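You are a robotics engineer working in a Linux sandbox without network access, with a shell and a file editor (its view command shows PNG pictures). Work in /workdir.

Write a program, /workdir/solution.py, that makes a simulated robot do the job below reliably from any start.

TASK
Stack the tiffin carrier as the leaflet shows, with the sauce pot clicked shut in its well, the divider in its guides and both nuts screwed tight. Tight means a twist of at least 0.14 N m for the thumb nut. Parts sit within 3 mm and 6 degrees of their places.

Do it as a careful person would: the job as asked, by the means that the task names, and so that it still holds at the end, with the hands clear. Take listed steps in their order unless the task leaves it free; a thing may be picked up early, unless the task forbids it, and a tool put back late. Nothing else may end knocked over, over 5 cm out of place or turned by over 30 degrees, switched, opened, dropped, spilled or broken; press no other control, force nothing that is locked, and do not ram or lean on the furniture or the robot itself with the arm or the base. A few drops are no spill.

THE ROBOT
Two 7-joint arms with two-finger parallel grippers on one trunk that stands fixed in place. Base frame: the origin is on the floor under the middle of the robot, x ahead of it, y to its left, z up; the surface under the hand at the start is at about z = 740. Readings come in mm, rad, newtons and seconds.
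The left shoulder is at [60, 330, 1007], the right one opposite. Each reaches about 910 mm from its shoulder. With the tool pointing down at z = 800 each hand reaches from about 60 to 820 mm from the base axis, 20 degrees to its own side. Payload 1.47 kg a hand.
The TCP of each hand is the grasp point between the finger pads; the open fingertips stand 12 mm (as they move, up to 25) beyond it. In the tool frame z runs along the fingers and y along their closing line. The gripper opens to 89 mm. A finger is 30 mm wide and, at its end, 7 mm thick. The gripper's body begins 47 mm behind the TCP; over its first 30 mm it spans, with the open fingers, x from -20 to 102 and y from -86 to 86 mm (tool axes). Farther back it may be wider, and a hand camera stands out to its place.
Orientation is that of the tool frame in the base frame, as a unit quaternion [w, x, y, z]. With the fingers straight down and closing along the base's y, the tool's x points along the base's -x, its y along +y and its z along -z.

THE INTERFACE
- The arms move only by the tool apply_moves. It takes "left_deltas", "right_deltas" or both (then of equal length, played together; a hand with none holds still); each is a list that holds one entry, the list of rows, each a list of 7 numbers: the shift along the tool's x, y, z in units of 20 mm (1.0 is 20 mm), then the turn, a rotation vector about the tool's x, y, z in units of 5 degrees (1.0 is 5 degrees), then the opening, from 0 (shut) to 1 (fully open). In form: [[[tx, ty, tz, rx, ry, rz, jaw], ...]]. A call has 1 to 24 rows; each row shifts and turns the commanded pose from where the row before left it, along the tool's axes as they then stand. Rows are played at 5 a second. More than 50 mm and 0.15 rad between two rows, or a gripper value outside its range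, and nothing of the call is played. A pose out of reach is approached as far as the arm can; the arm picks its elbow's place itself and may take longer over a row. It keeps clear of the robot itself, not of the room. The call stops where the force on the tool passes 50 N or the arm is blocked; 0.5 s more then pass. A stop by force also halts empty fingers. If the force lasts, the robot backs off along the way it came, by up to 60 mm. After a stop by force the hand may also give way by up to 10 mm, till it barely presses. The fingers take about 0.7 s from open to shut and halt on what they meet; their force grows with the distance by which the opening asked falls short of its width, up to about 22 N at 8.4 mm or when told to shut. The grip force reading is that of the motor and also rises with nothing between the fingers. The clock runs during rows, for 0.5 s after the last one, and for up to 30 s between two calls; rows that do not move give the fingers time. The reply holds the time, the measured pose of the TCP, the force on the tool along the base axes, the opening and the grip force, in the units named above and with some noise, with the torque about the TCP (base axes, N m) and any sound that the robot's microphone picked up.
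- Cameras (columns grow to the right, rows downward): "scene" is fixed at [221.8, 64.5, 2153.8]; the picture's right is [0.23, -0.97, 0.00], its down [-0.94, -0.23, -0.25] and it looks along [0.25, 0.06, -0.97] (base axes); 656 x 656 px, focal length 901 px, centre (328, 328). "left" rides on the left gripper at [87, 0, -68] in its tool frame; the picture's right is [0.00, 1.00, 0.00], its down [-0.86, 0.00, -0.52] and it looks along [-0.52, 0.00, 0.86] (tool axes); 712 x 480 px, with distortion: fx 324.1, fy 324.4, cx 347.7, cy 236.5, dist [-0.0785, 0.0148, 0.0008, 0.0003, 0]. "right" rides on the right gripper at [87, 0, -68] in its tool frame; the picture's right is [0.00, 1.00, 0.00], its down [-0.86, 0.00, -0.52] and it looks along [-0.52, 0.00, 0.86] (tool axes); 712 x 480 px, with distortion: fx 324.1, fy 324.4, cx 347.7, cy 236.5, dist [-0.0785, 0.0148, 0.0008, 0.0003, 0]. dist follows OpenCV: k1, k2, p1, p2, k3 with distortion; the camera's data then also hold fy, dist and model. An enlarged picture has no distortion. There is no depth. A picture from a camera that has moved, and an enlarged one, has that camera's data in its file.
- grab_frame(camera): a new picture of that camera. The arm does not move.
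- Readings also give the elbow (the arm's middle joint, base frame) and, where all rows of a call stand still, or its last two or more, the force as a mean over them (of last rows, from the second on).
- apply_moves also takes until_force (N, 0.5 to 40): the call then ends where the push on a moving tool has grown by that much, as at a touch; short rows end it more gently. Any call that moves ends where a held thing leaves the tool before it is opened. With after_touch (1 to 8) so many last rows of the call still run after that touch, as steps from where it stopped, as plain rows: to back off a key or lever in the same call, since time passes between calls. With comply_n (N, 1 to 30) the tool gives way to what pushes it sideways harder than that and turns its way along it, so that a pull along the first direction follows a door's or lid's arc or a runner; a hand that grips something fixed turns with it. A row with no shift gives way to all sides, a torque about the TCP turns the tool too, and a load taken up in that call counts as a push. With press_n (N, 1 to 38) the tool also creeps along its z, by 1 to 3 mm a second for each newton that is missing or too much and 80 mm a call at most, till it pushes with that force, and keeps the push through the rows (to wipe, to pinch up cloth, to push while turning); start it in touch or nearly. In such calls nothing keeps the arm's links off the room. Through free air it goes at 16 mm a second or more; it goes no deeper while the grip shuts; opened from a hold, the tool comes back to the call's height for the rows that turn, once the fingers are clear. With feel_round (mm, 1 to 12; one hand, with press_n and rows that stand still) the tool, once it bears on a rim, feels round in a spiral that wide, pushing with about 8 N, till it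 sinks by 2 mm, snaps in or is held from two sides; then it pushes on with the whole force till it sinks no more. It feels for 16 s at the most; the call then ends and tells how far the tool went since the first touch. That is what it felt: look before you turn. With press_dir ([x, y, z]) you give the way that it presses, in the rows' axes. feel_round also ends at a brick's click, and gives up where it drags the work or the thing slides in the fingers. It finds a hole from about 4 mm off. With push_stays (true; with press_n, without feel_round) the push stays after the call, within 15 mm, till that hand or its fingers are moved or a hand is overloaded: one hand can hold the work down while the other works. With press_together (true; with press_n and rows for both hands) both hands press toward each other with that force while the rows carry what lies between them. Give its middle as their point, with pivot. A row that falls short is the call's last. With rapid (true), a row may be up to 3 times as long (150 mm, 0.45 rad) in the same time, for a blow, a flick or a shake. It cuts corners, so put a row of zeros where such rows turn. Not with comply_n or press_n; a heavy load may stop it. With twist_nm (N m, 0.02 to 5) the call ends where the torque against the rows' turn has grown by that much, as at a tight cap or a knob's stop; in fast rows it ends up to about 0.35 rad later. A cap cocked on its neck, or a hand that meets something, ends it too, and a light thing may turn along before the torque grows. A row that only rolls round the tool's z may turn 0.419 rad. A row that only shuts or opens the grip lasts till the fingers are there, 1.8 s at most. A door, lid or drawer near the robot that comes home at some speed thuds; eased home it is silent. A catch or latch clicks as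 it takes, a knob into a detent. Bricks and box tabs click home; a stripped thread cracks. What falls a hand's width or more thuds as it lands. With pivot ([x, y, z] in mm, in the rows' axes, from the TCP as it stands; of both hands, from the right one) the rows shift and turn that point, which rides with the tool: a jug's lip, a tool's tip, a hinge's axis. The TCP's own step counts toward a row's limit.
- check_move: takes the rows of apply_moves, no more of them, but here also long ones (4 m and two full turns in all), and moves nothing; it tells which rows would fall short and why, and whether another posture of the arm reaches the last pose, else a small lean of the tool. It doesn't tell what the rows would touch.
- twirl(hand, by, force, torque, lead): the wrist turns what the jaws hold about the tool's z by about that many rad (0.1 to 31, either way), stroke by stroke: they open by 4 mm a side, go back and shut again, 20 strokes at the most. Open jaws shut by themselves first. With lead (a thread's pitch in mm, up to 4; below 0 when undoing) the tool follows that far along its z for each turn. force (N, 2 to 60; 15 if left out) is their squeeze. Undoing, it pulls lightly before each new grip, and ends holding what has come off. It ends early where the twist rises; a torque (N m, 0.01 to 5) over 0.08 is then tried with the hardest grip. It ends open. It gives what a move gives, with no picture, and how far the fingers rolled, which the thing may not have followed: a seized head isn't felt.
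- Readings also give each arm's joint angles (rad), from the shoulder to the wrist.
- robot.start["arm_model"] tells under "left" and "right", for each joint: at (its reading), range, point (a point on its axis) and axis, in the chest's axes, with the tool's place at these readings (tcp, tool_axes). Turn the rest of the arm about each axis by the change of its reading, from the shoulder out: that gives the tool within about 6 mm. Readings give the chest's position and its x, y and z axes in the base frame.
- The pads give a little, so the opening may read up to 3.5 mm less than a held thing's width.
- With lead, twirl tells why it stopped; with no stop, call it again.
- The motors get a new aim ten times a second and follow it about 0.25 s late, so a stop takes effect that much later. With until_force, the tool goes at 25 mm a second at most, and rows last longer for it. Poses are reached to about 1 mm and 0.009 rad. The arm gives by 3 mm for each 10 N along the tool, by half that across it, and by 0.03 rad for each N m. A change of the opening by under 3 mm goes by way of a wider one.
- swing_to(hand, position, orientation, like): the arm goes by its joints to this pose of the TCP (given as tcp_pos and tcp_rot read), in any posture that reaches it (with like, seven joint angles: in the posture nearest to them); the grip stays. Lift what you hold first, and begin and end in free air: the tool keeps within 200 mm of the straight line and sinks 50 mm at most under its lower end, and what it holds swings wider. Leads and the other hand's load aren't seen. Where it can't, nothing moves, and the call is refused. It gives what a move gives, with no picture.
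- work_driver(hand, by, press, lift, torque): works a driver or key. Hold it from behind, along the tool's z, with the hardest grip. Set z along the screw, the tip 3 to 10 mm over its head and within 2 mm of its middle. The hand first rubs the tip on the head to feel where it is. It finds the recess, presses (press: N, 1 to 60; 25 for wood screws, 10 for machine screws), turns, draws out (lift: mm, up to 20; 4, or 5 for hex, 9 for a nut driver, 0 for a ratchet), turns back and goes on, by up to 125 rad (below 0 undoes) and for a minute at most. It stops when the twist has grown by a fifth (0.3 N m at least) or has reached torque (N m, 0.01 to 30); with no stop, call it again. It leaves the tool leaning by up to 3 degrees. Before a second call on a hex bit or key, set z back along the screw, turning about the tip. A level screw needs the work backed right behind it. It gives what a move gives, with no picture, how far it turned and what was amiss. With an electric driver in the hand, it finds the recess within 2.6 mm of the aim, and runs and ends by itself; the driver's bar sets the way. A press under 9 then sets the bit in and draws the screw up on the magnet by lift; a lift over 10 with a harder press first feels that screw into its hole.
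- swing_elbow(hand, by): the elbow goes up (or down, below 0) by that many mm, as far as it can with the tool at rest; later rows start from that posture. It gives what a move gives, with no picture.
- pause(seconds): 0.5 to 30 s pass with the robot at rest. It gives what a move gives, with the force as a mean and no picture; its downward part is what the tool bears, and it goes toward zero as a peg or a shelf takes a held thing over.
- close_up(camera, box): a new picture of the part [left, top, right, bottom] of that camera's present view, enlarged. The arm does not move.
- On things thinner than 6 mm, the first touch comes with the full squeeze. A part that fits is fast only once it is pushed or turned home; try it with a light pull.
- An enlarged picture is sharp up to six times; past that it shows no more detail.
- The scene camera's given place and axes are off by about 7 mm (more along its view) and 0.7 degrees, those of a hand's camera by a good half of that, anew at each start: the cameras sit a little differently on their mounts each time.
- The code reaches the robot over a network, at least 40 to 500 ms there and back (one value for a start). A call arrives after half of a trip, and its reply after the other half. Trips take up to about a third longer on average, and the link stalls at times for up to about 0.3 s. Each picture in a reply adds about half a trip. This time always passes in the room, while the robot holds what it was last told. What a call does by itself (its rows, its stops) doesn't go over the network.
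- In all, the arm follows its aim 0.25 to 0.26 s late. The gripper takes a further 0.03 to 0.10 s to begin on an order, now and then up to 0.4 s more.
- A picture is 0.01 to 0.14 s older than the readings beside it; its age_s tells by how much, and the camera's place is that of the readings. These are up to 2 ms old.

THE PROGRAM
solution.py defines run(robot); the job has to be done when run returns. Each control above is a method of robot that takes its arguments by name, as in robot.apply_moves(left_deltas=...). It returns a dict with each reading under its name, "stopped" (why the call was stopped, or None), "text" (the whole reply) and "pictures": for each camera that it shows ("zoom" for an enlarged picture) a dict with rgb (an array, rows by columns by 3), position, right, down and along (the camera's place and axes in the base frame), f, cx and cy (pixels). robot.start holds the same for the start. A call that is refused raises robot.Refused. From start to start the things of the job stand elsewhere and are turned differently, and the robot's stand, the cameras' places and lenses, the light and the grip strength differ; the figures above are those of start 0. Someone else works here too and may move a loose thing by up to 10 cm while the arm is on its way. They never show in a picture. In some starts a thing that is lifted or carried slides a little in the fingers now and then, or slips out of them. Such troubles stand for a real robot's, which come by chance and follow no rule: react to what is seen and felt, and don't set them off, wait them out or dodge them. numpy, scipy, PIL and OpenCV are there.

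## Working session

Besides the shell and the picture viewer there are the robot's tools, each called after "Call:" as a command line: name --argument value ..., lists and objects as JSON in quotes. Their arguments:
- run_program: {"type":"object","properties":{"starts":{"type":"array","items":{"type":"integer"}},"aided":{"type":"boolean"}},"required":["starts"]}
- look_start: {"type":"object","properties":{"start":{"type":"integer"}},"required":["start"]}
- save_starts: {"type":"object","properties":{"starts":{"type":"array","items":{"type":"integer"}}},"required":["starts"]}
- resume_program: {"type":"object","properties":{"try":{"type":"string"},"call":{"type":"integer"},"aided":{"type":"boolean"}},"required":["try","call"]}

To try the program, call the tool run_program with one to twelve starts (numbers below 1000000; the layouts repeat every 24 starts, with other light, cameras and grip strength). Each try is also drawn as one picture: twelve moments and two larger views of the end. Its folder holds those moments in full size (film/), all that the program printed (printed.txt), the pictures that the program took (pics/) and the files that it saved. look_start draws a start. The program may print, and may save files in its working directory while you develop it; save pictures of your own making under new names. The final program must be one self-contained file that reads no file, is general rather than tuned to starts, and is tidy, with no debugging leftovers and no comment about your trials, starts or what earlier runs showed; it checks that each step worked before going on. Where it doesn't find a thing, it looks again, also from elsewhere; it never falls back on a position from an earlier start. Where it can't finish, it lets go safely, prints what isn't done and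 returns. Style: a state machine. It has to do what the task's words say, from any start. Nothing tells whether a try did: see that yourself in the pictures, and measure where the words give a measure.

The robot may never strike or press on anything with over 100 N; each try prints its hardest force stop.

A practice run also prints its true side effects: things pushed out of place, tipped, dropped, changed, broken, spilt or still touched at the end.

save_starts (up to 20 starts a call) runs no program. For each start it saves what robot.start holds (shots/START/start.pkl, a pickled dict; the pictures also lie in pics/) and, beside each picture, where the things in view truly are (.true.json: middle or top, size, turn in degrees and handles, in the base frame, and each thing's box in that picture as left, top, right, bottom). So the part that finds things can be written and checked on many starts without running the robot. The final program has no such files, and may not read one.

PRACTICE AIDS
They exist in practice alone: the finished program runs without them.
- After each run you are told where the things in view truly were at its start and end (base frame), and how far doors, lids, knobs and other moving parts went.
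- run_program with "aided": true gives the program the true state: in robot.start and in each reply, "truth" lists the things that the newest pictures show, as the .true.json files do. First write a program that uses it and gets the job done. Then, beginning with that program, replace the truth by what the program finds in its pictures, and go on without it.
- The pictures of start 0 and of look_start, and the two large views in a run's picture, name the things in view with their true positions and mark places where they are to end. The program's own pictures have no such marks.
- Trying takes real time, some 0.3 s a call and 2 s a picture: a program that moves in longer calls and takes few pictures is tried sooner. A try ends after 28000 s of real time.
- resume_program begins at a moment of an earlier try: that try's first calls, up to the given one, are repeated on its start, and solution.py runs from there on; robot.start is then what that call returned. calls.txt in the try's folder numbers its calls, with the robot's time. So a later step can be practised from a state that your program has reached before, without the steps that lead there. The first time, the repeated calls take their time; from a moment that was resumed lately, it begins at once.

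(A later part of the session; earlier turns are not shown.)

```bash
cd /workdir; cat src/g_job.py
```

```text
# ------------------------------------------------------------------------------- state machine

STATIONS = [np.array([x, y, TABLE_Z])
            for x, y in ((620, 330), (520, 60), (700, -85), (740, 180), (400, 330), (400, -60))]
TRIES_PER_STEP = 9
STROKES_PER_TRY = 30
HALF_STROKE = 1.2
# Twists in N m: where a nut begins to bear, what it is tightened to, and the least that will do.
TWIST_SNUG, TWIST_AIM, TWIST_LEAST = 0.15, 0.24, 0.18


class State(Enum):
    SURVEY = auto()
    CALIBRATE = auto()
    FIND_CARRIER = auto()
    FIND_PART = auto()
    PICK = auto()
    SET_DOWN = auto()
    ALIGN = auto()
    ENTER = auto()
    SEAT = auto()
    SCREW = auto()
    TIGHTEN = auto()
    CHECK = auto()
    RETAKE = auto()
    RECOVER = auto()
    GIVE_UP = auto()
    FINISH = auto()
    DONE = auto()


class Job:
    """The state machine. Each state is a method that returns the next state."""

    def __init__(self, robot):
        self.room = Room()
        self.readings = Readings(robot.start)
        self.left, self.right = (Arm(robot, side, self.readings, self.room) for side in ('left', 'right'))
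        self.arm = self.left
        self.sighted = {}
        self.stacked = []
        self.failed_picks = []
        self.frame = self.place = self.pick = self.spot = self.mouth = self.seat = self.released = None
        self.troubles = 0
        self.state = State.SURVEY

    @property
    def step(self):
        return STEPS[len(self.stacked)]

    def run(self):
        while self.state is not State.DONE:
            try:
                self.state = getattr(self, 'state_' + self.state.name.lower())()
            except Trouble as trouble:
                print(f'{self.state.name}: {trouble}')
                self.state = self.after(trouble)
        for step in STEPS[len(self.stacked):]:
            print(f'Not done: the {step.kind.name}')

    def after(self, trouble):
        """The state to go on with when the present one has run into trouble."""
        self.troubles += 1
        if self.state is State.PICK:
            self.failed_picks.append(self.place @ self.pick.on_part)
        if self.state in (State.GIVE_UP, State.FINISH):
            return State(self.state.value + 1)
        return State.GIVE_UP if self.troubles >= TRIES_PER_STEP else trouble.remedy or State.RECOVER

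    def step_done(self, place):
        self.stacked.append((self.step.kind, place))
        self.set_frame(self.frame)
        self.troubles, self.failed_picks = 0, []

    def use(self, arm):
        if arm is not self.arm:
            self.arm.park()
            self.arm = arm

    # ---- looking

    def look_down(self, point, distance=380):
        for view in self.arm.looks(point, distance):
            self.room.note([view], (point, 0.6 * distance))
            return view
        raise Trouble(f'the hand cannot look at {np.round(point)}')

    def measure(self, kind, guess, slack, edges=None, screens=()):
        """The exact pose of a part that stands level near `guess`, or None if it isn't there."""
        camera = self.arm.camera
        view = self.arm.past_load(camera.of(edges or kind.edges, guess, slack + 4))
        view.screens = screens
        place, agreement = fit_level(view, kind, guess, slack, edges)
        if not camera.calibrated:
            agreement = max(agreement, fit_roughly(view, kind, place, slack)[1])
        return place if agreement > 0.55 else None

    def sight(self, view, kind):
        """Rough poses of what may be this part, where the hand can have a closer look."""
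        roughs = spot_carrier(view, self.stacked) if kind is FRAME and self.stacked else spot(view, kind)
        return [rough for rough in roughs if (kind is FRAME or self.room.is_open_table(rough[:3, 3]))
                and next(self.arm.viewpoints(rough[:3, 3]), None) is not None]

    def identify(self, tin):
        """Which tin stands at this pose. They differ by their outsides, which show only from aslant."""
        for view in itertools.islice(self.arm.looks(tin[:3, 3], leans=ASLANT), 3):
            kind = tin_colour(view, tin, 0.3)
            if kind is not None:
                return kind
        return None

    def locate(self, kind, edges=None):
        """Look where a part was last seen, then all over the table; return its pose and the view."""
        others = []
        for point in [*self.sighted[kind], *STATIONS]:
            view = self.look_down(point)
            for rough in sorted(self.sight(view, kind), key=lambda place: np.linalg.norm(place[:3, 3] - point)):
                if any(np.linalg.norm(rough[:3, 3] - other) < 30 for other in others):
                    continue
                if np.linalg.norm(rough[:3, 3] - point) > 40:
                    point, view = rough[:3, 3], self.look_down(rough[:3, 3])
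                place = self.measure(kind, rough, 10, edges)
                if place is None:
                    continue
                found = self.identify(place) if kind in TINS else kind
                if found is not None:
                    self.note_sighting(found, place[:3, 3])
                if found is kind:
                    return place, view
                others.append(place[:3, 3])
                self.forget_sighting(kind, place[:3, 3])
        raise Trouble(f'the {kind.name} is nowhere to be seen')

    def forget_sighting(self, kind, point):
        self.sighted[kind] = [other for other in self.sighted[kind] if np.linalg.norm(other - point) > 30]

    def note_sighting(self, kind, point):
        self.forget_sighting(kind, point)
        self.sighted[kind].insert(0, point)

    # ---- the carrier

    def place_of(self, kind):
        return next(place for other, place in self.stacked if other is kind)

    @property
    def top_tin(self):
        return [place for kind, place in self.stacked if kind in TINS][-1]

    @property
    def screens(self):
        """The posts and the wall of the top tin, which may hide some of a part."""
        posts = [(*moved(self.frame, [x, 0, 0])[:2], POST_RADIUS + 1, TABLE_Z + POST_TOP + 1) for x in (-POST_X, POST_X)]
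        if not self.stacked:
            return posts
        return [*posts, (*self.top_tin[:2, 3], TIN_INSIDE - 1, self.top_tin[2, 3] + TIN_HEIGHT + 1)]

    def set_frame(self, frame):
        """Take over a new pose of the frame; what is stacked on it has moved along."""
        if self.stacked:
            frame = level_pose(frame[:3, 3], yaw_of(self.frame) + wrap(yaw_of(frame) - yaw_of(self.frame), np.pi))
            self.stacked = [(kind, frame @ inverse(self.frame) @ place) for kind, place in self.stacked]
        self.frame = frame
        self.sighted[FRAME] = [frame[:3, 3]]
        self.room.set_carrier(frame, self.stacked)

    def posts(self, eye):
        """The edges of the posts that bear no nut, where they stand out of the stack."""
        tops = [place[2, 3] - TABLE_Z + (BAR_TOP if kind is HANDLE else TIN_HEIGHT + 4)
                for kind, place in self.stacked if kind in (*TINS, HANDLE)]
        bare = [step.x for step in STEPS[len(self.stacked):] if step.kind is NUT]
        return post_edges(eye, max([28, *tops]) + 2, bare)

    def carrier_edges(self, eye):
        """The edges that show best from above: the top rim, and the ears or the handle's bar."""
        if not self.stacked:
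            return frame_edges(eye)
        kinds, z = [kind for kind, _ in self.stacked], self.top_tin[2, 3] - TABLE_Z
        rim = arc(56, LID_Z + 6, 'cream', 70) if LID in kinds else arc(TIN_INSIDE, z + TIN_HEIGHT, 'cream', 80)
        size = (42, 81, 12, HANDLE_Z + BAR_TOP) if HANDLE in kinds else (61, 80, 11, z + EAR_TOP)
        return [rim, *lug(-1, *size, holed=False), *lug(1, *size, holed=False)]

    def guide(self):
        """The model and the pose of the thing that leads this step's part to its seat."""
        step = self.step
        if step.guide is not FRAME:
            return step.guide.edges, self.place_of(step.guide)
        if step.kind is NUT:
            return (lambda eye: post_edges(eye, NUT_Z + 2, [step.x])), self.frame
        return self.posts, self.frame

    # ---- the part in the fingers

    def take_hold(self, kind, place):
        """Measure how the fingers hold a part while it still stands on the table."""
        view = self.arm.camera.of(kind.edges, place, 8)
        place, agreement = fit_level(view, kind, place, 4)
        if agreement < 0.45:
            raise Trouble(f'the {kind.name} does not sit in the fingers as planned')
        hold = inverse(view.tool) @ place
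        self.arm.load = Load(kind, hold, read_hold(view, kind, hold, 1)[0], self.arm.width)

    def check_hold(self):
        """Look whether the part has slid in the fingers, and take that over; returns whether it shows.

        The camera sees the divider edge on, which tells too little.
        """
        arm, load = self.arm, self.arm.load
        arm.rest()
        arm.expect_load()
        if load.kind is DIVIDER:
            return True
        view = arm.camera.of(load.kind.edges, arm.tool @ load.seen, 10)
        view.screens = self.screens
        readings = [read_hold(view, load.kind, load.seen, slack) for slack in (4, 10)]
        before, *now = (clarity(view, load.kind.edges, view.tool @ seen) for seen, _ in [(load.seen, 1), *readings])
        seen, agreement = readings[np.argmax(now)]
        if agreement > 0.6 and max(now) > before + 0.25:
            load.hold, load.seen = seen @ inverse(load.seen) @ load.hold, seen
        return agreement > 0.45

    def ease_down(self, place, height, leeway, force):
        """Lower the part slowly to a height over a place, and rub it free where it catches.

        Returns whether it has come within `leeway` of that height.
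        """
        for radius in (1.5, 2.5, 2.5, None):
            self.arm.lower(self.over(place, height), 1, force, comply_n=2)
            if self.height_over(place) < height + leeway:
                return True
            if radius:
                self.arm.rub(radius, 2)
        return False

    def let_go(self, spare):
        arm = self.arm
        arm.grip(arm.load.width + spare)
        self.released, arm.load = arm.load, None
        arm.glide(arm.aim @ pose((0, 0, -45)), step=12)

    def set_down(self, spot):
        arm, kind = self.arm, self.arm.load.kind
        arm.travel(self.over(spot, 60))
        self.check_hold()
        if arm.lower(self.over(spot, 22 if kind is DIVIDER else 8), 5, 5) or not self.ease_down(spot, -5, 14, 2.5):
            raise Trouble(f'something stands where the {kind.name} is to be set down')
        self.note_sighting(kind, spot[:3, 3])
        self.let_go(2 * self.pick.grip.margin)

    def withdraw(self):
        """Take the hand up and away: with its load if it still has one, else open."""
        arm = self.arm
        arm.rest()
        if not arm.holds_load:
            arm.load = None
            arm.grip(max(arm.opening, arm.width + RELEASE))
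        elif arm.tool[2, 3] < CRUISE_Z - 40:
            arm.lower(raised(arm.tool, min(CRUISE_Z - 40 - arm.tool[2, 3], 150)), 5, 10, comply_n=2)
        arm.rise()

    def over(self, place, height):
        """The tool's pose that holds its load so high over a place."""
        return raised(place, height) @ inverse(self.arm.load.hold)

    def height_over(self, place):
        return (self.arm.tool @ self.arm.load.hold)[2, 3] - place[2, 3]

    def find_nut(self, height, slack):
        """The pose of the nut under the open fingers, expected so high over its seat."""
        guess = raised(self.seat, height)
        view = self.arm.camera.of(nut_edges, guess, slack + 8)
        nut, agreement = fit([view], nut_edges, guess, freedom(np.eye(3), (slack, slack, 5)))
        if agreement < 0.6:
            raise Trouble('the nut is not seen on its post', None if self.state is State.RETAKE else State.RETAKE)
        self.seat = shifted(self.seat, (nut - guess)[:3, 3] * [1, 1, 0])
        return nut

    def free_nut(self, height):
        """Open the fingers just off the nut, expected so high over its seat; returns its pose."""
        self.arm.grip(self.released.width + 6)
        return self.find_nut(max(height, 0), 3)

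    # ---- states

    def state_survey(self):
        self.room.find_wall(self.left.camera.view(self.left.camera.shot))
        self.right.park()
        self.left.park()
        views = [self.look_down(point, 400) for point in STATIONS[:3]]
        self.room.find_leaflet(views)
        self.room.note(views)
        for kind in {FRAME, *(step.kind for step in STEPS)}:
            roughs = [(view, rough) for view in views for rough in self.sight(view, kind)]
            if kind in TINS:
                roughs = [(view, rough) for view, rough in roughs if tin_colour(view, rough)] or roughs
            self.sighted[kind] = likeliest([rough[:3, 3] for _, rough in roughs])
        self.set_frame(self.locate(FRAME)[0])
        return State.CALIBRATE

    def state_calibrate(self):
        for arm, kind in ((self.left, GREEN_TIN), (self.right, PINK_TIN)):
            if not arm.camera.calibrated:
                self.use(self.left)
                tin = self.locate(kind)[0]
                self.use(arm)
                arm.calibrate_camera(tin)
        return State.FIND_CARRIER

    def state_find_carrier(self):
        self.use(self.left)
        self.set_frame(self.locate(FRAME, self.carrier_edges)[0])
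        return State.FIND_PART if self.arm.load is None else State.ALIGN

    def state_find_part(self):
        self.use(self.left)
        kind = self.step.kind
        self.place, view = self.locate(kind)
        if view.share(moved(self.frame, ring(50, 0)), 'table') > 0.3:
            raise Trouble('the carrier has been moved')
        self.room.clear(kind, self.place, view)
        for self.pick in picks(self.left, self.right, kind, self.place, self.failed_picks):
            if not self.pick.relayed:
                return State.PICK
            self.spot = free_place(self.pick, self.left, kind, self.place)
            if self.spot is not None:
                self.room.clear(kind, self.place, self.look_down(self.spot[:3, 3]))
                self.spot = free_place(self.pick, self.left, kind, self.place)
            if self.spot is not None:
                return State.PICK
        raise Trouble(f'the {kind.name} is out of reach')

    def state_pick(self):
        arm, pick, kind = self.pick.arm, self.pick, self.step.kind
        self.use(arm)
        arm.grip(pick.opening)
        arm.travel(pick.hover(self.place))
        place = self.measure(kind, self.place, 4)
        if place is None:
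            raise Trouble(f'the {kind.name} is no longer where it was')
        self.place, tool = place, place @ pick.on_part
        arm.glide(tool @ pose((0, 0, -35)), step=15)
        if arm.lower(tool, 5, 6):
            raise Trouble(f'the fingers met something beside the {kind.name}')
        arm.grip(0)
        if not -4 < arm.width - pick.grip.width < 2 + 30 * tilt_of(pick.tip) or arm.width < 1:
            raise Trouble(f'the fingers closed to {arm.width} mm on the {kind.name}')
        self.take_hold(kind, place @ pick.tip)
        self.forget_sighting(kind, place[:3, 3])
        arm.glide(shifted(arm.aim, 25 * (place @ pick.tip)[:3, 2]), step=8)
        return State.SET_DOWN if pick.relayed else State.ALIGN

    def state_set_down(self):
        self.set_down(self.spot)
        return State.FIND_PART

    def state_align(self):
        arm, step = self.arm, self.step
        edges, guide = self.guide()
        seat = best_seat(arm, step, guide)
        first, *others = lookouts(arm, over_posts(seat, arm.load), edges, guide)
        arm.travel(first)
        if not self.check_hold():
            raise Trouble(f'the {step.kind.name} hangs askew in the fingers')
        views = [arm.past_load(arm.camera.of(edges, guide, 8))]
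        for tool in others:
            arm.glide(tool)
            views.append(arm.past_load(arm.camera.of(edges, guide, 8)))
        freedoms = freedom(np.eye(3), (3, 3, 0)) if step.kind is NUT else on_table(step.guide, 3)
        guide, agreement = fit(views, edges, guide, freedoms)
        if agreement < 0.4:
            raise Trouble(f'the {step.guide.name} is not where it was', State.FIND_CARRIER)
        if step.guide is FRAME:
            self.set_frame(guide)
        self.mouth = min(seats(step, guide), key=lambda other: abs(wrap(yaw_of(other) - yaw_of(seat))))
        self.seat = self.mouth
        if step.nests:
            below, agreement = fit(views, tin_edges, self.place_of(step.nests), on_table(step.nests, 2))
            offset = (below[:3, 3] - self.mouth[:3, 3]) * [1, 1, 0]
            if agreement > 0.5:
                self.seat = shifted(self.mouth, offset / max(1, np.linalg.norm(offset)))
        arm.glide(over_posts(self.mouth, arm.load))
        return State.ENTER

    def state_enter(self):
        """Bring the part into its guide and down to a little over its seat."""
        arm, step = self.arm, self.step
        arm.glide(self.over(self.mouth, min(step.entry + 25, POST_TOP + 14 - step.z)),
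                  self.over(self.mouth, step.entry + 8), step=15)
        self.check_hold()
        if step.entry < 12:
            return State.SEAT
        arm.glide(self.over(self.mouth, step.entry + 4), step=4)
        entered = self.ease_down(self.mouth, step.entry - 7, 4, step.push)
        self.check_hold()
        highest = self.height_over(self.mouth) + step.kind.radius * tilt_of(arm.tool @ arm.load.hold)
        if not entered or highest > step.entry - 2:
            raise Trouble(f'the {step.kind.name} does not find its way in')
        lowest, leeway = (THREAD_RUN - 4, 7) if step.kind is NUT else (8, step.leeway)
        if not self.ease_down(self.mouth, lowest, leeway, step.push):
            raise Trouble(f'the {step.kind.name} sticks on its way down')
        return State.SCREW if step.kind is NUT else State.SEAT

    def state_seat(self):
        """Push the part home, and let go of it only when it is there."""
        arm, step = self.arm, self.step
        snaps = self.readings.snaps
        for radius in (None, 1.5, None, 2.5):
            if radius:
                arm.rub(radius, 2)
            else:
                arm.lower(self.over(self.seat, max(self.height_over(self.seat), 6)), 1, 3)
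            arm.lower(self.over(self.seat, -6 - step.push / 2), 1, step.push)
            self.check_hold()
            if self.readings.snaps > snaps or self.height_over(self.seat) < step.leeway:
                self.let_go(RELEASE)
                return State.CHECK
        raise Trouble(f'the {step.kind.name} does not go down to its seat')

    def state_screw(self):
        """Turn the nut down its thread, stroke by stroke, till it bears on the handle's bar.

        Short strokes keep the elbow in, and a small opening keeps the fingers off the handle.
        """
        arm = self.arm
        height, middle, jams = self.height_over(self.seat), arm.aim, 0
        self.released, arm.load = arm.load, None
        for _ in range(STROKES_PER_TRY):
            stiff = arm.roll(middle, HALF_STROKE, 0.14 if height > 0.8 else 0.06, twist_nm=TWIST_SNUG)
            jammed = stiff and height > 2
            if jammed:
                arm.roll(middle, -HALF_STROKE, 0.14)
            nut = self.free_nut(height - 0.3)
            height, jams = nut[2, 3] - self.seat[2, 3], jams + jammed
            if jams > 3:
                raise Trouble('the nut jams on its thread', State.RETAKE)
            sunk = (arm.tool @ self.released.hold)[2, 3] - nut[2, 3]
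            if sunk > 1:
                arm.glide(raised(arm.aim, -sunk))
            arm.roll(middle, -HALF_STROKE, 0.4)
            arm.grip(0)
            if abs(arm.width - self.released.width) > 3:
                raise Trouble('the fingers have missed the nut', State.RETAKE)
            if stiff and not jammed:
                return State.TIGHTEN
        raise Trouble('the nut does not come down its thread', State.RETAKE)

    def state_tighten(self):
        """Turn the nut on in small steps, feeling the twist after each, so that the carrier stays put."""
        arm, start = self.arm, self.arm.aim
        for angle in np.arange(1, 15) * 0.03:
            arm.roll(start, angle, 0.04)
            twist = arm.twist()
            if twist > TWIST_AIM:
                break
        nut = self.free_nut(0)
        if twist < TWIST_LEAST:
            raise Trouble(f'the nut has taken a twist of only {twist:.2f} N m', State.RETAKE)
        arm.glide(arm.aim @ pose((0, 0, -45)), step=12)
        self.step_done(nut)
        return State.FIND_CARRIER if len(self.stacked) < len(STEPS) else State.FINISH

    def state_check(self):
        """Look whether the part sits in its seat now that the fingers are off it."""
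        arm, kind = self.arm, self.step.kind
        arm.glide(raised(arm.tool, 25), step=15)
        elsewhere = itertools.islice(arm.looks(self.seat[:3, 3], 300), 2)
        while True:
            place = self.measure(kind, self.seat, 3, screens=self.screens)
            if place is not None and np.linalg.norm(place[:3, 3] - self.seat[:3, 3]) < 2.5:
                self.step_done(place)
                return State.FIND_PART
            if next(elsewhere, None) is None:
                raise Trouble(f'the {kind.name} does not sit in its seat', State.RETAKE)

    def state_retake(self):
        """Take a part again that has not come to rest in its seat."""
        arm, load, is_nut = self.arm, self.released, self.step.kind is NUT
        arm.grip(load.width + RELEASE)
        arm.travel(raised(self.seat, 35) @ inverse(load.hold))
        place = self.find_nut(THREAD_RUN / 2, 10) if is_nut else self.seat
        arm.lower(place @ inverse(load.hold), 3, 4)
        arm.grip(0)
        arm.load = load
        self.check_hold()
        return State.SCREW if is_nut else State.SEAT

    def state_recover(self):
        """Get the hand free, so that the step can begin anew."""
        self.withdraw()
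        load = self.arm.load
        if self.frame is None:
            return State.SURVEY
        if load is None:
            return State.FIND_CARRIER if self.right.camera.calibrated else State.CALIBRATE
        if not self.pick.relayed and self.troubles % 2:
            return State.FIND_CARRIER
        self.spot = self.place if load.kind is DIVIDER else free_place(self.pick, self.left, load.kind, self.place)
        if self.spot is None:
            raise Trouble(f'there is no free spot to set the {load.kind.name} down')
        return State.SET_DOWN

    def state_give_up(self):
        """Put what the hand holds back where it was taken from."""
        self.withdraw()
        if self.arm.load is not None:
            self.set_down(self.place)
        return State.FINISH

    def state_finish(self):
        arm = self.arm
        if arm.holds_load:
            arm.lower(raised(arm.tool, TABLE_Z - arm.tool[2, 3]), 5, 3)
            self.let_go(RELEASE)
        arm.load = None
        arm.park()
        return State.DONE


def run(robot):
    Job(robot).run()
```

```bash
cd /workdir; cat src/d_room.py src/f_plan.py; cat dev/harness.py; cat dev/x8.py dev/t28.py
```

```text
# ---------------------------------------------------------------------------------------- room

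LOOSE_TOP = 48.0
LEAFLET_LEAN = 0.5


def hand_balls(opening):
    """The gripper, its camera and the wrist as balls (x, y, z, radius) in the tool's frame."""
    half, tip = opening / 2, tip_reach(opening)
    knee_y, knee_z = np.interp(opening, (0, 45, 89), (43, 60, 74)), np.interp(opening, (0, 45, 89), (-44, -50, -66))
    balls = [(0, 0, -68, 22), (-42, 0, -95, 23), (92, 0, -76, 19), (74, 0, -90, 8), (60, 0, -100, 8),
             (46, 0, -110, 8), (0, 0, -175, 46), (0, 0, -215, 46), (0, 0, -250, 46)]
    for side in (-1, 1):
        balls += [(x, side * (half + 4), tip - 4, 4.5) for x in (-11, 0, 11)]
        balls += [(x, side * (half + 6), tip - back, 6.5) for x in (-9, 0, 9) for back in (14, 24, 34)]
        balls += [(0, side * (half + 9), tip - 48, 13), (0, side * knee_y, knee_z, 13),
                  (0, side * (half + 9 + knee_y) / 2, (tip - 48 + knee_z) / 2, 12),
                  (0, side * 30, -68, 22), (0, side * 23, -95, 28), (0, side * 14, -130, 37)]
    return np.array(balls, float)


def load_balls(kind, hold):
    """A held part as balls in the tool's frame."""
    balls = []
    for x, radius, top in kind.bulk:
        size = min(radius, max(top / 2, 6))
        spots = ring(radius - size, top / 2, 12) if radius > size + 2 else np.array([[0, 0, top / 2]])
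        balls += [(*centre, size) for centre in moved(hold, spots + X_AXIS * x)]
    return np.array(balls)


class Room:
    """What a hand must keep clear of: the wall, the leaflet, loose things and the carrier."""
    CELL = 4.0

    def __init__(self):
        self.cells = grid_points(WORK_X, WORK_Y, TABLE_Z, self.CELL)
        self.taken = np.zeros(self.cells.shape[:2], bool)
        self.gap_to_loose = self.gap_to_tall = np.full(self.taken.shape, 1e3)
        self.wall_y = WORK_Y[1]
        self.pillars = np.zeros((0, 4))

    def _table(self, view):
        """Which cells the view shows, and which of them as bare table."""
        rgb = ndimage.uniform_filter(view.sample(view.project(self.cells)), (2, 2, 1))
        seen = view.shows(self.cells)
        return seen, seen & (view.likeness(rgb, 'table') > 0.3)

    def _gaps(self, mask):
        return ndimage.distance_transform_edt(~mask) * self.CELL - self.CELL / 2

    def find_wall(self, view):
        seen, table = self._table(view)
        ys = self.cells[0, :, 1]
        ends = (seen.sum(0) > 15) & (table.sum(0) < 0.15 * seen.sum(0)) & (ys > view.eye[1])
        if ends.any():
            self.wall_y = ys[ends][0]

    def note(self, views, within=None):
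        """Take over what these views show of the table, or only the part (middle, radius) of it."""
        seen, table = (np.any(maps, 0) for maps in zip(*map(self._table, views)))
        if within is not None:
            seen &= np.linalg.norm(self.cells[..., :2] - within[0][:2], axis=-1) < within[1]
        self.taken[seen] = ndimage.binary_opening(~table, np.ones((2, 2)))[seen]
        self.gap_to_loose = self._gaps(self.taken)

    def find_leaflet(self, views):
        """Mark the wide patches at the back of the table as tall."""
        table = np.any([self._table(view)[1] for view in views], 0)
        back = ~ndimage.binary_opening(table, np.ones((4, 4))) & (self.cells[..., 0] > 800)
        tall = ndimage.binary_opening(np.pad(back, ((0, 30), (0, 0)), 'edge'), np.ones((30, 36)))[:-30]
        self.gap_to_tall = self._gaps(tall & (self.cells[..., 1] < self.wall_y - 30))

    def is_open_table(self, point):
        """Whether a loose part could stand here."""
        x, y = point[:2]
        return (self._lookup(self.gap_to_tall, x, y) > 0 and y < self.wall_y
                and all(np.hypot(x - px, y - py) > radius for px, py, radius, _ in self.pillars))

    def clear(self, kind, place, view):
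        """Forget the patch that this part covers in the view, so that the fingers may go there."""
        margin = 24.0 if kind is DIVIDER else 9.0
        for x, radius, top in kind.bulk:
            for z in (0, top / 2, top):
                middle = moved(place, [x, 0, z])
                scale = (view.eye[2] - TABLE_Z) / (view.eye[2] - middle[2])
                shadow = view.eye + scale * (middle - view.eye)
                self.taken &= np.linalg.norm(self.cells - shadow, axis=-1) > scale * radius + margin
        self.gap_to_loose = self._gaps(self.taken)

    def set_carrier(self, frame, stacked):
        """Let the frame and the parts on it, given as (kind, pose), stand in the way."""
        self.pillars = np.array([(*moved(place, [x, 0, 0])[:2], radius, place[2, 3] + top)
                                 for kind, place in [(FRAME, frame), *stacked] for x, radius, top in kind.bulk])

    def _lookup(self, gaps, x, y):
        rows = np.clip(np.rint((x - WORK_X[0]) / self.CELL).astype(int), 0, gaps.shape[0] - 1)
        columns = np.clip(np.rint((y - WORK_Y[0]) / self.CELL).astype(int), 0, gaps.shape[1] - 1)
        return gaps[rows, columns]

    def free_round(self, points):
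        """The width of bare table round each point."""
        x, y = points[..., 0], points[..., 1]
        gaps = [self._lookup(self.gap_to_loose, x, y), self.wall_y - y]
        gaps += [np.hypot(x - px, y - py) - radius for px, py, radius, _ in self.pillars]
        return np.minimum.reduce(gaps)

    def clearance(self, tools, balls, loose=True, lowest_pillar=0.0):
        """The least gap between these balls, at each of the tool's poses, and the room."""
        x, y, z = np.concatenate([moved(tool, balls[:, :3]) for tool in tools]).T
        radii = np.tile(balls[:, 3], len(tools))
        gaps = [self.wall_y - y, self._lookup(self.gap_to_tall, x - LEAFLET_LEAN * (z - TABLE_Z), y)]
        if loose:
            gaps.append(np.maximum(self._lookup(self.gap_to_loose, x, y), z - TABLE_Z - LOOSE_TOP))
        for px, py, radius, top in self.pillars[self.pillars[:, 3] > lowest_pillar]:
            beside, above = np.hypot(x - px, y - py) - radius, z - top
            gaps.append(np.hypot(np.maximum(beside, 0), np.maximum(above, 0)))
        return float((np.minimum.reduce(gaps) - radii).min())



# ------------------------------------------------------------------------------------ planning

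RIGHT_ARM_LIMIT = 80.0


@dataclass
class Pick:
    """A way to take a part: by which arm, with which grip, and where the tool sits on the part.

    `tip` is how the closing fingers tip the part, and `relayed` whether it has to be set down
    nearer and taken anew before it can go onto the carrier.
    """
    arm: Arm
    grip: Grip
    on_part: np.ndarray
    tip: np.ndarray
    relayed: bool = False

    @property
    def opening(self):
        return min(self.grip.width + 2 * self.grip.margin, FULL_OPENING)

    def hover(self, place, back=55.0):
        tool = place @ self.on_part @ pose((0, 0, -back))
        while self.arm.linkage.stretch(tool) > LONGEST_REACH - 6 and back > 0:
            tool = shifted(tool, 3 * unit((self.arm.linkage.shoulder - tool[:3, 3]) * [1, 1, 0]))
            back -= 3
        return tool

    def room_at(self, place):
        """The least gap round the open hand on its way down to the part; -inf if it is out of reach."""
        tool = place @ self.on_part
        if self.arm.posture(tool) is None:
            return -np.inf
        column = self.arm.column(self.hover(place))
        if self.arm.posture(column[0]) is None or self.arm.posture(column[-1]) is None:
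            return -np.inf
        way = [between(tool, column[0], share) for share in (0, 0.25, 0.5, 0.75)] + column
        return self.arm.room.clearance(way, hand_balls(self.opening))


def ease(arm, tool):
    """How comfortable a pose is for the arm: away from full stretch and from its wrist's stop."""
    joints = arm.posture(tool)
    if joints is None:
        return -np.inf
    return -max(0, arm.linkage.stretch(tool) - 600) / 8 - 3 * max(0, abs(joints[6]) - 2.2) - 0.3 * abs(joints[6])


def best_pick(arm, place, grips, lean=0.0, skew=0.0, spare=5.0, failed=()):
    """The roomiest and easiest pick that leans by `lean` along the pads and `skew` across them, or None.

    It leaves `spare` mm round the hand and of the arm's reach, and is unlike the tool poses that `failed`.
    """
    rated = []
    for grip, roll in itertools.product(grips, {skew, -skew}):
        tip = pose((0, 0, 6)) @ pose(rotation=turn(X_AXIS * roll)) @ pose((0, 0, -6))
        for pick in (Pick(arm, grip, tip @ on_part, tip) for on_part in grip.tools(lean)):
            tool, gap = place @ pick.on_part, pick.room_at(place)
            if (gap > spare and arm.linkage.stretch(tool) < LONGEST_REACH - spare
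                    and not any(alike(tool, other, 10, 20 * DEG) for other in failed)):
                rated.append((ease(arm, tool) + min(gap, 15), pick))
    return max(rated, key=lambda entry: entry[0])[1] if rated else None


def picks(left, right, kind, place, failed):
    """The ways to take a part, the plainest first.

    The divider does not stand by itself, so the left hand leans as far as it must to take it.
    """
    if kind is DIVIDER:
        tries = [(left, kind.grips, lean, skew, False) for skew in (0, 2, 4, 6, 9, 12, 16) for lean in (0, 10, 20, 30)]
    else:
        tries = [(left, kind.grips[:1], 0, 0, False)]
        arms = (left, right) if place[1, 3] < RIGHT_ARM_LIMIT else (left,)
        tries += [(arm, kind.grips, lean, 0, True) for lean in range(0, 55, 10) for arm in arms]
    for spare, (arm, grips, lean, skew, relayed) in itertools.product((4.0, 0.0), tries):
        pick = best_pick(arm, place, grips, lean * DEG, skew * DEG, spare, failed)
        if pick is not None:
            pick.relayed = relayed
            yield pick


def free_place(pick, assembler, kind, place):
    """A spot near `place` where this pick can set the part down and the assembling arm can take it."""
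    points = grid_points((380, 720), (-160, 420 if pick.arm is assembler else RIGHT_ARM_LIMIT), TABLE_Z, 20).reshape(-1, 3)
    width = assembler.room.free_round(points) - min(kind.radius, 60)
    span = np.linalg.norm((points - assembler.linkage.shoulder)[:, :2], axis=1)
    merit = np.minimum(width, 45) - np.linalg.norm(points - place[:3, 3], axis=1) / 10
    merit[(width < 10) | (span > 660)] = -np.inf
    for index in np.argsort(-merit)[:min(60, np.isfinite(merit).sum())]:
        for swerve in (0, 25, -25, 50, -50, 90, -90):
            target = level_pose(points[index], yaw_of(place) + swerve * DEG)
            if (assembler.room.free_round(moved(target, kind.outline)).min() > 7 and pick.room_at(target) > 6
                    and best_pick(assembler, target, kind.grips[:1])):
                return target
    return None


def seats(step, base):
    """All poses at which a step's part sits right on the thing at `base`."""
    middle = moved(level_pose(base[:3, 3], yaw_of(base)), [step.x, 0, 0])
    turns = np.arange(24) * 15 * DEG if step.kind.round else (0, np.pi)
    return [level_pose([*middle[:2], TABLE_Z + step.z], yaw_of(base) + step.yaw + extra) for extra in turns]


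def over_posts(seat, load):
    """The tool's pose that holds its load straight over a seat, clear of the posts and the handle."""
    height = HANDLE_Z + HANDLE.height + 10 if load.kind is NUT else POST_TOP + 14
    return raised(seat, TABLE_Z + height - seat[2, 3]) @ inverse(load.hold)


def best_seat(arm, step, base):
    """The seat that leaves the hand most room beside the posts."""
    rated = []
    for seat in seats(step, base):
        tool, top = seat @ inverse(arm.load.hold), over_posts(seat, arm.load)
        comfort = min(ease(arm, tool), ease(arm, top))
        if comfort > -np.inf:
            way = [between(tool, top, share) for share in np.linspace(0, 1, 12)]
            gap = np.inf if step.kind is NUT else arm.room.clearance(
                way, hand_balls(arm.load.width + RELEASE), loose=False, lowest_pillar=TABLE_Z + POST_TOP - 1)
            if gap > 1:
                rated.append((comfort + min(gap, 15), seat))
    if not rated:
        raise Trouble(f'the hand cannot bring the {step.kind.name} to its seat as it holds it')
    return max(rated, key=lambda entry: entry[0])[1]


def lookouts(arm, top, edges, base):
    """Up to three poses near `top` that together show the model at `base` past the hand's load."""
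    options = []
    for back, aside in itertools.product((0, 45, 90, -45), (0, -60, 60, -120, 120, -170, 170)):
        tool = shifted(top, -back * unit(top[:3, 0] * [1, 1, 0]) + aside * top[:3, 1] * [1, 1, 0])
        view = arm.past_load(View(arm.camera.shot, tool @ arm.camera.mount, tool=tool, opening=arm.width))
        shown = view.shows(edge_points(edges, base, view.eye), 12)
        shares = np.array([part.mean() for part in np.array_split(shown, 12)])
        options.append((shares, np.hypot(back, aside) / 2500, tool))
    chosen, covered = [], np.zeros(12)
    while len(chosen) < 3 and covered.mean() < 0.8:
        options.sort(key=lambda option: option[1] - np.maximum(option[0], covered).mean())
        shares, _, tool = next((option for option in options if arm.can_be_at(option[2], 8)), (covered, 0, None))
        if np.maximum(shares, covered).mean() < covered.mean() + 0.1:
            break
        chosen.append(tool)
        covered = np.maximum(shares, covered)
    if not chosen:
        raise Trouble('the hand finds no place to look at the carrier from')
    return chosen


def likeliest(points):
    """One point for each cluster of sightings, the most often seen first."""
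    clusters = []
    for point in points:
        near = [cluster for cluster in clusters if np.linalg.norm(cluster[0] - point) < 30]
        if near:
            near[0].append(point)
        else:
            clusters.append([point])
    return [np.mean(cluster, 0) for cluster in sorted(clusters, key=len, reverse=True)]


# ================================================================ development harness
import re, sys, pickle, time, traceback, os, io
np.set_printoptions(precision=2, suppress=True, linewidth=200)
NAMES={'tiffin frame':FRAME,'green tiffin tin':GREEN_TIN,'yellow tiffin tin':YELLOW_TIN,'pink tiffin tin':PINK_TIN,'divider':DIVIDER,'sauce pot':POT,'sauce pot stopper':STOPPER,'tiffin lid':LID,'tiffin handle':HANDLE,'thumb nut':NUT}
class Spy:
    def __init__(s, robot): s.r=robot; s.start=robot.start; s.Refused=robot.Refused; s.n=0; s.truth=None; s.side='left'; s.pic=0
    def __getattr__(s, name):
        f=getattr(s.r,name)
        def g(**k):
            s.n+=1
            try: r=f(**k)
            except s.r.Refused as e: print(f'  #{s.n} {name} REFUSED',e,{a:b for a,b in k.items() if 'deltas' not in a}); raise
            side=k.get('hand') or k.get('camera') or ('right' if 'right_deltas' in k else 'left' if 'left_deltas' in k else s.side); s.side=side
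            if 'truth' in r: s.truth=r['truth']
            if name in('grab_frame','close_up'): print(f'  #{s.n} {name} {k.get("box","")}'); s.pic=s.n; return r
            rows=k.get(side+'_deltas',[[]])[0]; opt={a:b for a,b in k.items() if a not in('hand','position','orientation','like','seconds') and 'deltas' not in a}
            known=('t:','left_','right_','chest','left joints allow','right joints allow')
            extra=' | '.join(l for l in r['text'].split('\n') if l and not l.startswith(known))
            extra=re.sub(r' \((left|right) hand\)','',extra); extra=re.sub(r'the force on the tool changed by as much as was asked[^|]*','TOUCH ',extra)
            if name=='swing_to':
                dq=np.array(r[side+'_joint angles'])-k['like']
                if np.abs(dq).max()>0.25 or s.n<10: extra+=f' POSTURE like {np.array(k["like"])} got {np.array(r[side+"_joint angles"])}'
            if side+'_tcp_pos' in r:
                print(f'  #{s.n} {r["t"]:.0f}s {name[:5]}{len(rows) or ""} {side[0]} {r[side+"_tcp_pos"]} w{r[side+"_width"]} F{r.get(side+"_mean force",r[side+"_wrist_force"])} M{r[side+"_ft_torque"]} {opt or ""} {extra[:400]}')
            else: print(f'  #{s.n} {name} {r["text"][:400]}')
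            return r
        return g
class Saver(pickle.Pickler):
    def persistent_id(s,o):
        if isinstance(o,Spy): return ('robot',0)
        if isinstance(o,State): return ('state',o.name)
        if isinstance(o,Step): return ('step',STEPS.index(o))
        if isinstance(o,(Kind,type)) or callable(o):
            for n,v in globals().items():
                if v is o and (isinstance(o,Kind) or getattr(o,'__module__',None)==Job.__module__): return ('global',n)
class Loader(pickle.Unpickler):
    def persistent_load(s,p):
        return SPY if p[0]=='robot' else State[p[1]] if p[0]=='state' else STEPS[p[1]] if p[0]=='step' else globals()[p[1]]
_view_init=View.__init__
def _vi(s,shot,*a,**k): _view_init(s,shot,*a,**k); s.shot=shot; s.n=SPY.pic if SPY else 0
View.__init__=_vi; SPY=None; QUIET=[0]
_fit=fit
def true_of(kind,near):
    ts=[t for t in (SPY.truth or []) if NAMES.get(t['name']) is kind] if not isinstance(SPY.truth,dict) else [t for t in SPY.truth['things'] if NAMES.get(t['name']) is kind]
    return min(ts,key=lambda t:np.linalg.norm(np.array(t['centre'][:2])-near[:2])) if ts else None
def fit(views,edges,guess,loose,fine=None,origin=None):
    place,ag=_fit(views,edges,guess,loose,fine,origin)
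    if QUIET[0]: return place,ag
    who=sys._getframe(1).f_code.co_name; name=getattr(edges,'__name__','posts').replace('<lambda>','posts')
    d=inverse(guess)@place
    print(f' FIT {who} {name} #{views[-1].n} at {place[:3,3]} yaw {yaw_of(place)/DEG:.1f} tilt {tilt_of(place)/DEG:.1f} moved {place[:3,3]-guess[:3,3]} {rotvec_of(d)/DEG} agree {ag:.2f}')
    if PICTURES:
        for v in views:
            cv2.imwrite(f'f{v.n:04d}_{who}_{name}.jpg',overlay(v,[(edges,place)],v.shot['rgb']))
            keep=dict(shot={k:x for k,x in v.shot.items() if k!='rgb'},camera=v.camera,screens=v.screens,neutral=v.neutral,tool=v.tool,mask=np.packbits(v.mask),guess=guess,place=place,loose=loose,fine=fine,origin=origin,edges=name,who=who,n=v.n)
            FITS.append(keep)
    return place,ag
FITS=[]; T0=time.time()
_calibrate=calibrate
def calibrate(views,tin):
    m0=inverse(views[0].tool)@views[0].camera; QUIET[0]=1
    try: ag=_calibrate(views,tin)
    finally: QUIET[0]=0
    d=inverse(m0)@inverse(views[0].tool)@views[0].camera
    print(f' CAL {len(views)} views agree {ag:.2f} shift {d[:3,3]} turn {rotvec_of(d)/DEG}'); return ag
_spot=spot
def spot(view,kind,*a,**k):
    f=_spot(view,kind,*a,**k); print(f' SPOT #{view.n} {kind.name}:',' '.join(f'{p[:2,3].round()}' for p in f)); return f
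def dump_room(job):
    r=job.room; im=np.full(r.taken.shape+(3,),230,np.uint8); im[r.taken]=(60,60,60); im[r.gap_to_tall<0]=(0,0,200); im[:,r.cells[0,:,1]>=r.wall_y]=(200,100,0)
    cv2.imwrite(f'room{SPY.n:04d}.png',cv2.resize(im[::-1,::-1],None,fx=2,fy=2,interpolation=cv2.INTER_NEAREST))
def _wrap_state(name):
    f=getattr(Job,name)
    def g(job):
        SPY.t0=time.time()
        print(f'== {name} step {len(job.stacked)} call {SPY.n} real {time.time()-T0:.0f}')
        if SAVE:
            with open(f's{SPY.n}.pkl','wb') as o: Saver(o).dump(job)
        if name in('state_pick','state_calibrate'): dump_room(job)
        if name=='state_pick': p=job.pick; print(' PICK',p.arm.side,'lean',round(np.arccos(-p.on_part[2,2])/DEG),'skew',round(tilt_of(p.tip)/DEG),'at',(job.place@p.on_part)[:3,3],'heading',round(yaw_of(job.place@p.on_part)/DEG),'gap',round(p.room_at(job.place),1),'relay',job.spot[:2,3] if p.relayed else None)
        if STOP and STOP(job): return State.DONE
        try: return f(job)
        except Trouble as e: print('!! TROUBLE',name,e); raise
    setattr(Job,name,g)
for _n in [n for n in vars(Job) if n.startswith('state_')]: _wrap_state(_n)
def fix_job(job):
    r=job.room
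    if r.cells[0,0,0]!=WORK_X[0]:
        n=Room(); k=n.taken.shape[0]-r.taken.shape[0]; n.wall_y=r.wall_y; n.pillars=r.pillars
        n.taken[k:]=r.taken; n.gap_to_loose=n._gaps(n.taken); n.gap_to_tall=np.pad(r.gap_to_tall,((k,0),(0,0)),'edge'); r.__dict__.update(n.__dict__)
        job.stacked=[(kd,level_pose([*p[:2,3],TABLE_Z+st.z],yaw_of(p))) for (kd,p),st in zip(job.stacked,STEPS)]
    job.__dict__.setdefault('failed_picks',[])
    job.left.swivels=(30*DEG,50*DEG,70*DEG)
_ho=Job.height_over
def _height_over(s,p):
    h=_ho(s,p); print(f'   height {h:.1f} tilt {tilt_of(s.arm.tool@s.arm.load.hold)/DEG:.1f} ({sys._getframe(1).f_code.co_name})'); return h
Job.height_over=_height_over
_ch=Job.check_hold
def _check_hold(s):
    h=s.arm.load.hold; r=_ch(s); d=s.arm.load.hold@inverse(h)
    if s.arm.load.hold is not h: print('!! slid',s.arm.load.kind.name,s.state.name,d[:3,3].round(1),(rotvec_of(d)/DEG).round(1))
    return r
Job.check_hold=_check_hold
_tc=tin_colour
def tin_colour(view,place,least=0.15):
    k=_tc(view,place,least)
    if least>0.15: print(f' TIN #{view.n}',k and k.name,[l for l in (0.4,0.5,0.6,0.7,0.8,0.9) if _tc(view,place,l)][-1:])
    return k
_keep=Arm.keep_aim
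def keep_aim(s,c):
    d=s.tool[:3,3]-c[:3,3]; TRACK.append((SPY.n,*d))
    if np.linalg.norm(d)>2: print('   miss',d)
    _keep(s,c)
Arm.keep_aim=keep_aim; TRACK=[]
def run(robot):
    global SPY
    real=sys.stdout; sys.stdout=open('out.txt','w',buffering=1); SPY=Spy(robot)
    try:
        if RESUME:
            job=Loader(open(RESUME,'rb')).load(); SPY.n=int(os.path.basename(RESUME)[1:-4])
            for a in(job.left,job.right): a.at_rest=False
            job.left.rest()
            fix_job(job)
        else: job=Job(SPY)
        (EXPERIMENT or Job.run)(job)
    except Exception: traceback.print_exc(file=sys.stdout); print(traceback.format_exc()[-300:],file=real)
    finally:
        pickle.dump(FITS,open('fits.pkl','wb')); pickle.dump(TRACK,open('track.pkl','wb')); sys.stdout=real
        print(''.join(l for l in open('out.txt') if l.startswith(('!!','Not done'))).replace('!! TROUBLE state_','')[-300:])
def exp(job):
    job.room.find_wall(job.left.camera.view(job.left.camera.shot)); job.right.park(); print('Q0',job.left.reading('joint angles'))
    try: job.left.park(); job.look_down(STATIONS[0],400)
    except Trouble as e: print('!!',e)
EXPERIMENT=exp
exec(open('/workdir/dev/ld.py').read()+open('/workdir/dev/lj.py').read())
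class R: pass
starts=[pickle.load(open(f,'rb')) for f in sorted(glob.glob('shots/*/start.pkl'))]
jobs=[]
for st in starts:
    r=R(); r.start=st; jobs.append(('shot',Job(r)))
for f in sorted(glob.glob('runs/02*/s0.pkl')+glob.glob('runs/016*/s0.pkl')): jobs.append((f[5:-7],loadjob(f)))
for name,job in jobs:
    job.room.find_wall(job.left.camera.view(job.left.camera.shot)); out=[]
    for a in (job.right,job.left):
        q=a.reading('joint angles'); T=a.column(a.tool)[-1]; q=a.linkage.nudged(q,T[:3,3]) if T[2,3]>a.tool[2,3] else q
        p,h=PARKED[a.side]; t=time.time(); route=a._route(q,a.posture(pose(p,tool_down(h))))
        out.append('NONE' if route is None else f'{len(route)} {a._gaps(*np.vstack([np.linspace(u,v,25) for u,v in zip([q,*route],route)])).round()} start {a._gaps(q).round()}')
    print(name,job.room.wall_y,*out)
```

```bash
cd /workdir; ls runs | tail -8; for s in runs/022*; do echo $s; cut -c1-330 $s/out.txt | head -20; done
```

```text
020_start53
020_start54
020_start55
020_start57
021_start48
021_start49
022_start49
022_start50
runs/022_start49
  #1 1s apply2 r [456.9, -70.3, 1024.0] w88.6 F[-0.2, 0.0, -0.2] M[0.02, 0.02, -0.04]  
  #2 3s swing r [269.7, -480.5, 1060.0] w88.6 F[-0.6, -0.5, -0.6] M[-0.02, -0.04, -0.01]   POSTURE like [-0.62 -0.77  0.    2.41  0.    1.5  -1.72] got [-0.6  -0.76 -0.02  2.41 -0.01  1.5  -1.71]
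Q0 [-1.4  -0.5   1.08  2.17  0.46  1.26  2.62]
  #3 4s apply2 l [469.0, 387.3, 1024.8] w88.7 F[0.3, 0.1, 0.2] M[0.01, 0.0, -0.01]  
  #4 7s swing l [538.0, 292.8, 1051.1] w88.7 F[-0.1, 0.0, 0.0] M[0.04, 0.01, 0.0]   POSTURE like [-1.39  0.    1.47  1.8   0.    1.34  0.91] got [-1.27  0.    1.35  1.8   0.    1.34  0.91]
  #5 12s swing l [537.8, 293.0, 1050.8] w88.7 F[0.1, 0.2, -0.2] M[0.02, 0.01, 0.03]   POSTURE like [ 2.57  0.   -2.5   1.8   0.    1.34  0.91] got [-1.27  0.    1.35  1.8   0.    1.34  0.91]
  #6 15s swing l [389.5, 457.9, 1029.0] w89.0 F[0.4, -2.1, 0.7] M[0.06, -0.02, 0.01]  stops so far: 1, the hardest at 50 N | stopped: the force on the tool passed its limit at 50 N (the readings are from after the stop); the commanded pose is now the measured one POSTURE like [ 2.57  0.8  -2.75  2.37  0.28  1.53 -0.8 ] got [ 0.3
!! the left arm was stopped: stopped (left hand): the force on the tool passed its limit at 50 N (the readings are from after the stop); the commanded pose is now the measured one
runs/022_start50
  #1 2s swing r [269.8, -479.9, 1059.8] w89.0 F[-0.2, 0.1, -0.3] M[-0.01, 0.02, 0.03]   POSTURE like [-0.62 -0.77  0.    2.41  0.    1.5  -1.72] got [-0.6  -0.77 -0.02  2.41 -0.01  1.49 -1.71]
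Q0 [-0.97 -0.58  0.81  2.27  0.42  1.31  2.78]
  #2 3s apply1 l [425.0, 320.8, 1025.1] w88.9 F[0.0, 0.4, 0.1] M[-0.03, 0.01, -0.01]  
  #3 6s swing l [538.4, 292.8, 1051.5] w88.9 F[-0.1, 0.5, -0.8] M[-0.01, 0.01, -0.01]   POSTURE like [-0.96  0.    1.04  1.8   0.    1.34  0.99] got [-0.89  0.    0.96  1.8   0.    1.34  0.99]
  #4 10s swing l [538.2, 292.9, 1051.4] w88.9 F[-0.9, 0.6, 0.8] M[-0.03, 0.0, 0.01]   POSTURE like [ 2.57  0.   -2.5   1.8   0.    1.34  0.99] got [-0.89  0.    0.96  1.8   0.    1.34  0.99]
  #5 16s swing l [329.6, 320.0, 1060.2] w88.9 F[0.4, 0.0, -0.1] M[-0.02, -0.02, -0.01]   POSTURE like [ 2.57  0.8  -2.75  2.37  0.28  1.53 -0.8 ] got [ 2.48  0.84 -2.69  2.37  0.33  1.56 -0.86]
  #6 18s swing l [582.0, 328.0, 1036.2] w88.9 F[0.0, -0.7, 0.2] M[0.02, 0.01, -0.03]   POSTURE like [ 1.91  0.5  -2.03  2.22  0.76  0.7  -0.53] got [ 1.89  0.52 -2.02  2.22  0.79  0.72 -0.55]
  #7 19s pause l [581.6, 328.7, 1037.1] w88.9 F[0.0, -0.15, -0.01] M[0.02, -0.02, 0.0]  
  #8 grab_frame 
```

```bash
cd /workdir; python3 - <<'E'
import re,glob,numpy as np
for d in sorted(glob.glob('runs/020*')):
    v=[]
    for l in open(d+'/out.txt'):
        m=re.match(r'  #\d+ \d+s (pause|swing) l \[([^\]]*)\] w89.* M\[([^\]]*)\]',l)
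        if m and float(m.group(2).split(',')[2])>1000: v.append(float(m.group(3).split(',')[2]))
    v=np.array(v); print(d,len(v),v.mean().round(3),v.std().round(3), v[:len(v)//2].mean().round(3), v[len(v)//2:].mean().round(3))
E
```

```text
runs/020_start23 20 0.008 0.022 0.007 0.009
runs/020_start37 0 nan nan nan nan
runs/020_start40 17 0.002 0.023 0.012 -0.007
runs/020_start48 46 0.025 0.119 0.048 0.003
runs/020_start49 4 0.012 0.019 0.02 0.005
runs/020_start50 0 nan nan nan nan
runs/020_start51 15 0.001 0.019 -0.011 0.011
runs/020_start52 49 0.001 0.021 0.004 -0.003
runs/020_start53 0 nan nan nan nan
runs/020_start54 0 nan nan nan nan
runs/020_start55 9 -0.0 0.016 0.015 -0.012
runs/020_start57 2 -0.01 0.02 -0.03 0.01<stdin>:7: RuntimeWarning: Mean of empty slice.
numpy/_core/_methods.py:144: RuntimeWarning: invalid value encountered in scalar divide
  ret = ret.dtype.type(ret / rcount)
numpy/_core/_methods.py:222: RuntimeWarning: Degrees of freedom <= 0 for slice
  ret = _var(a, axis=axis, dtype=dtype, out=out, ddof=ddof,
numpy/_core/_methods.py:180: RuntimeWarning: invalid value encountered in divide
  arrmean = um.true_divide(arrmean, div, out=arrmean,
numpy/_core/_methods.py:214: RuntimeWarning: invalid value encountered in scalar divide
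  ret = ret.dtype.type(ret / rcount)
```

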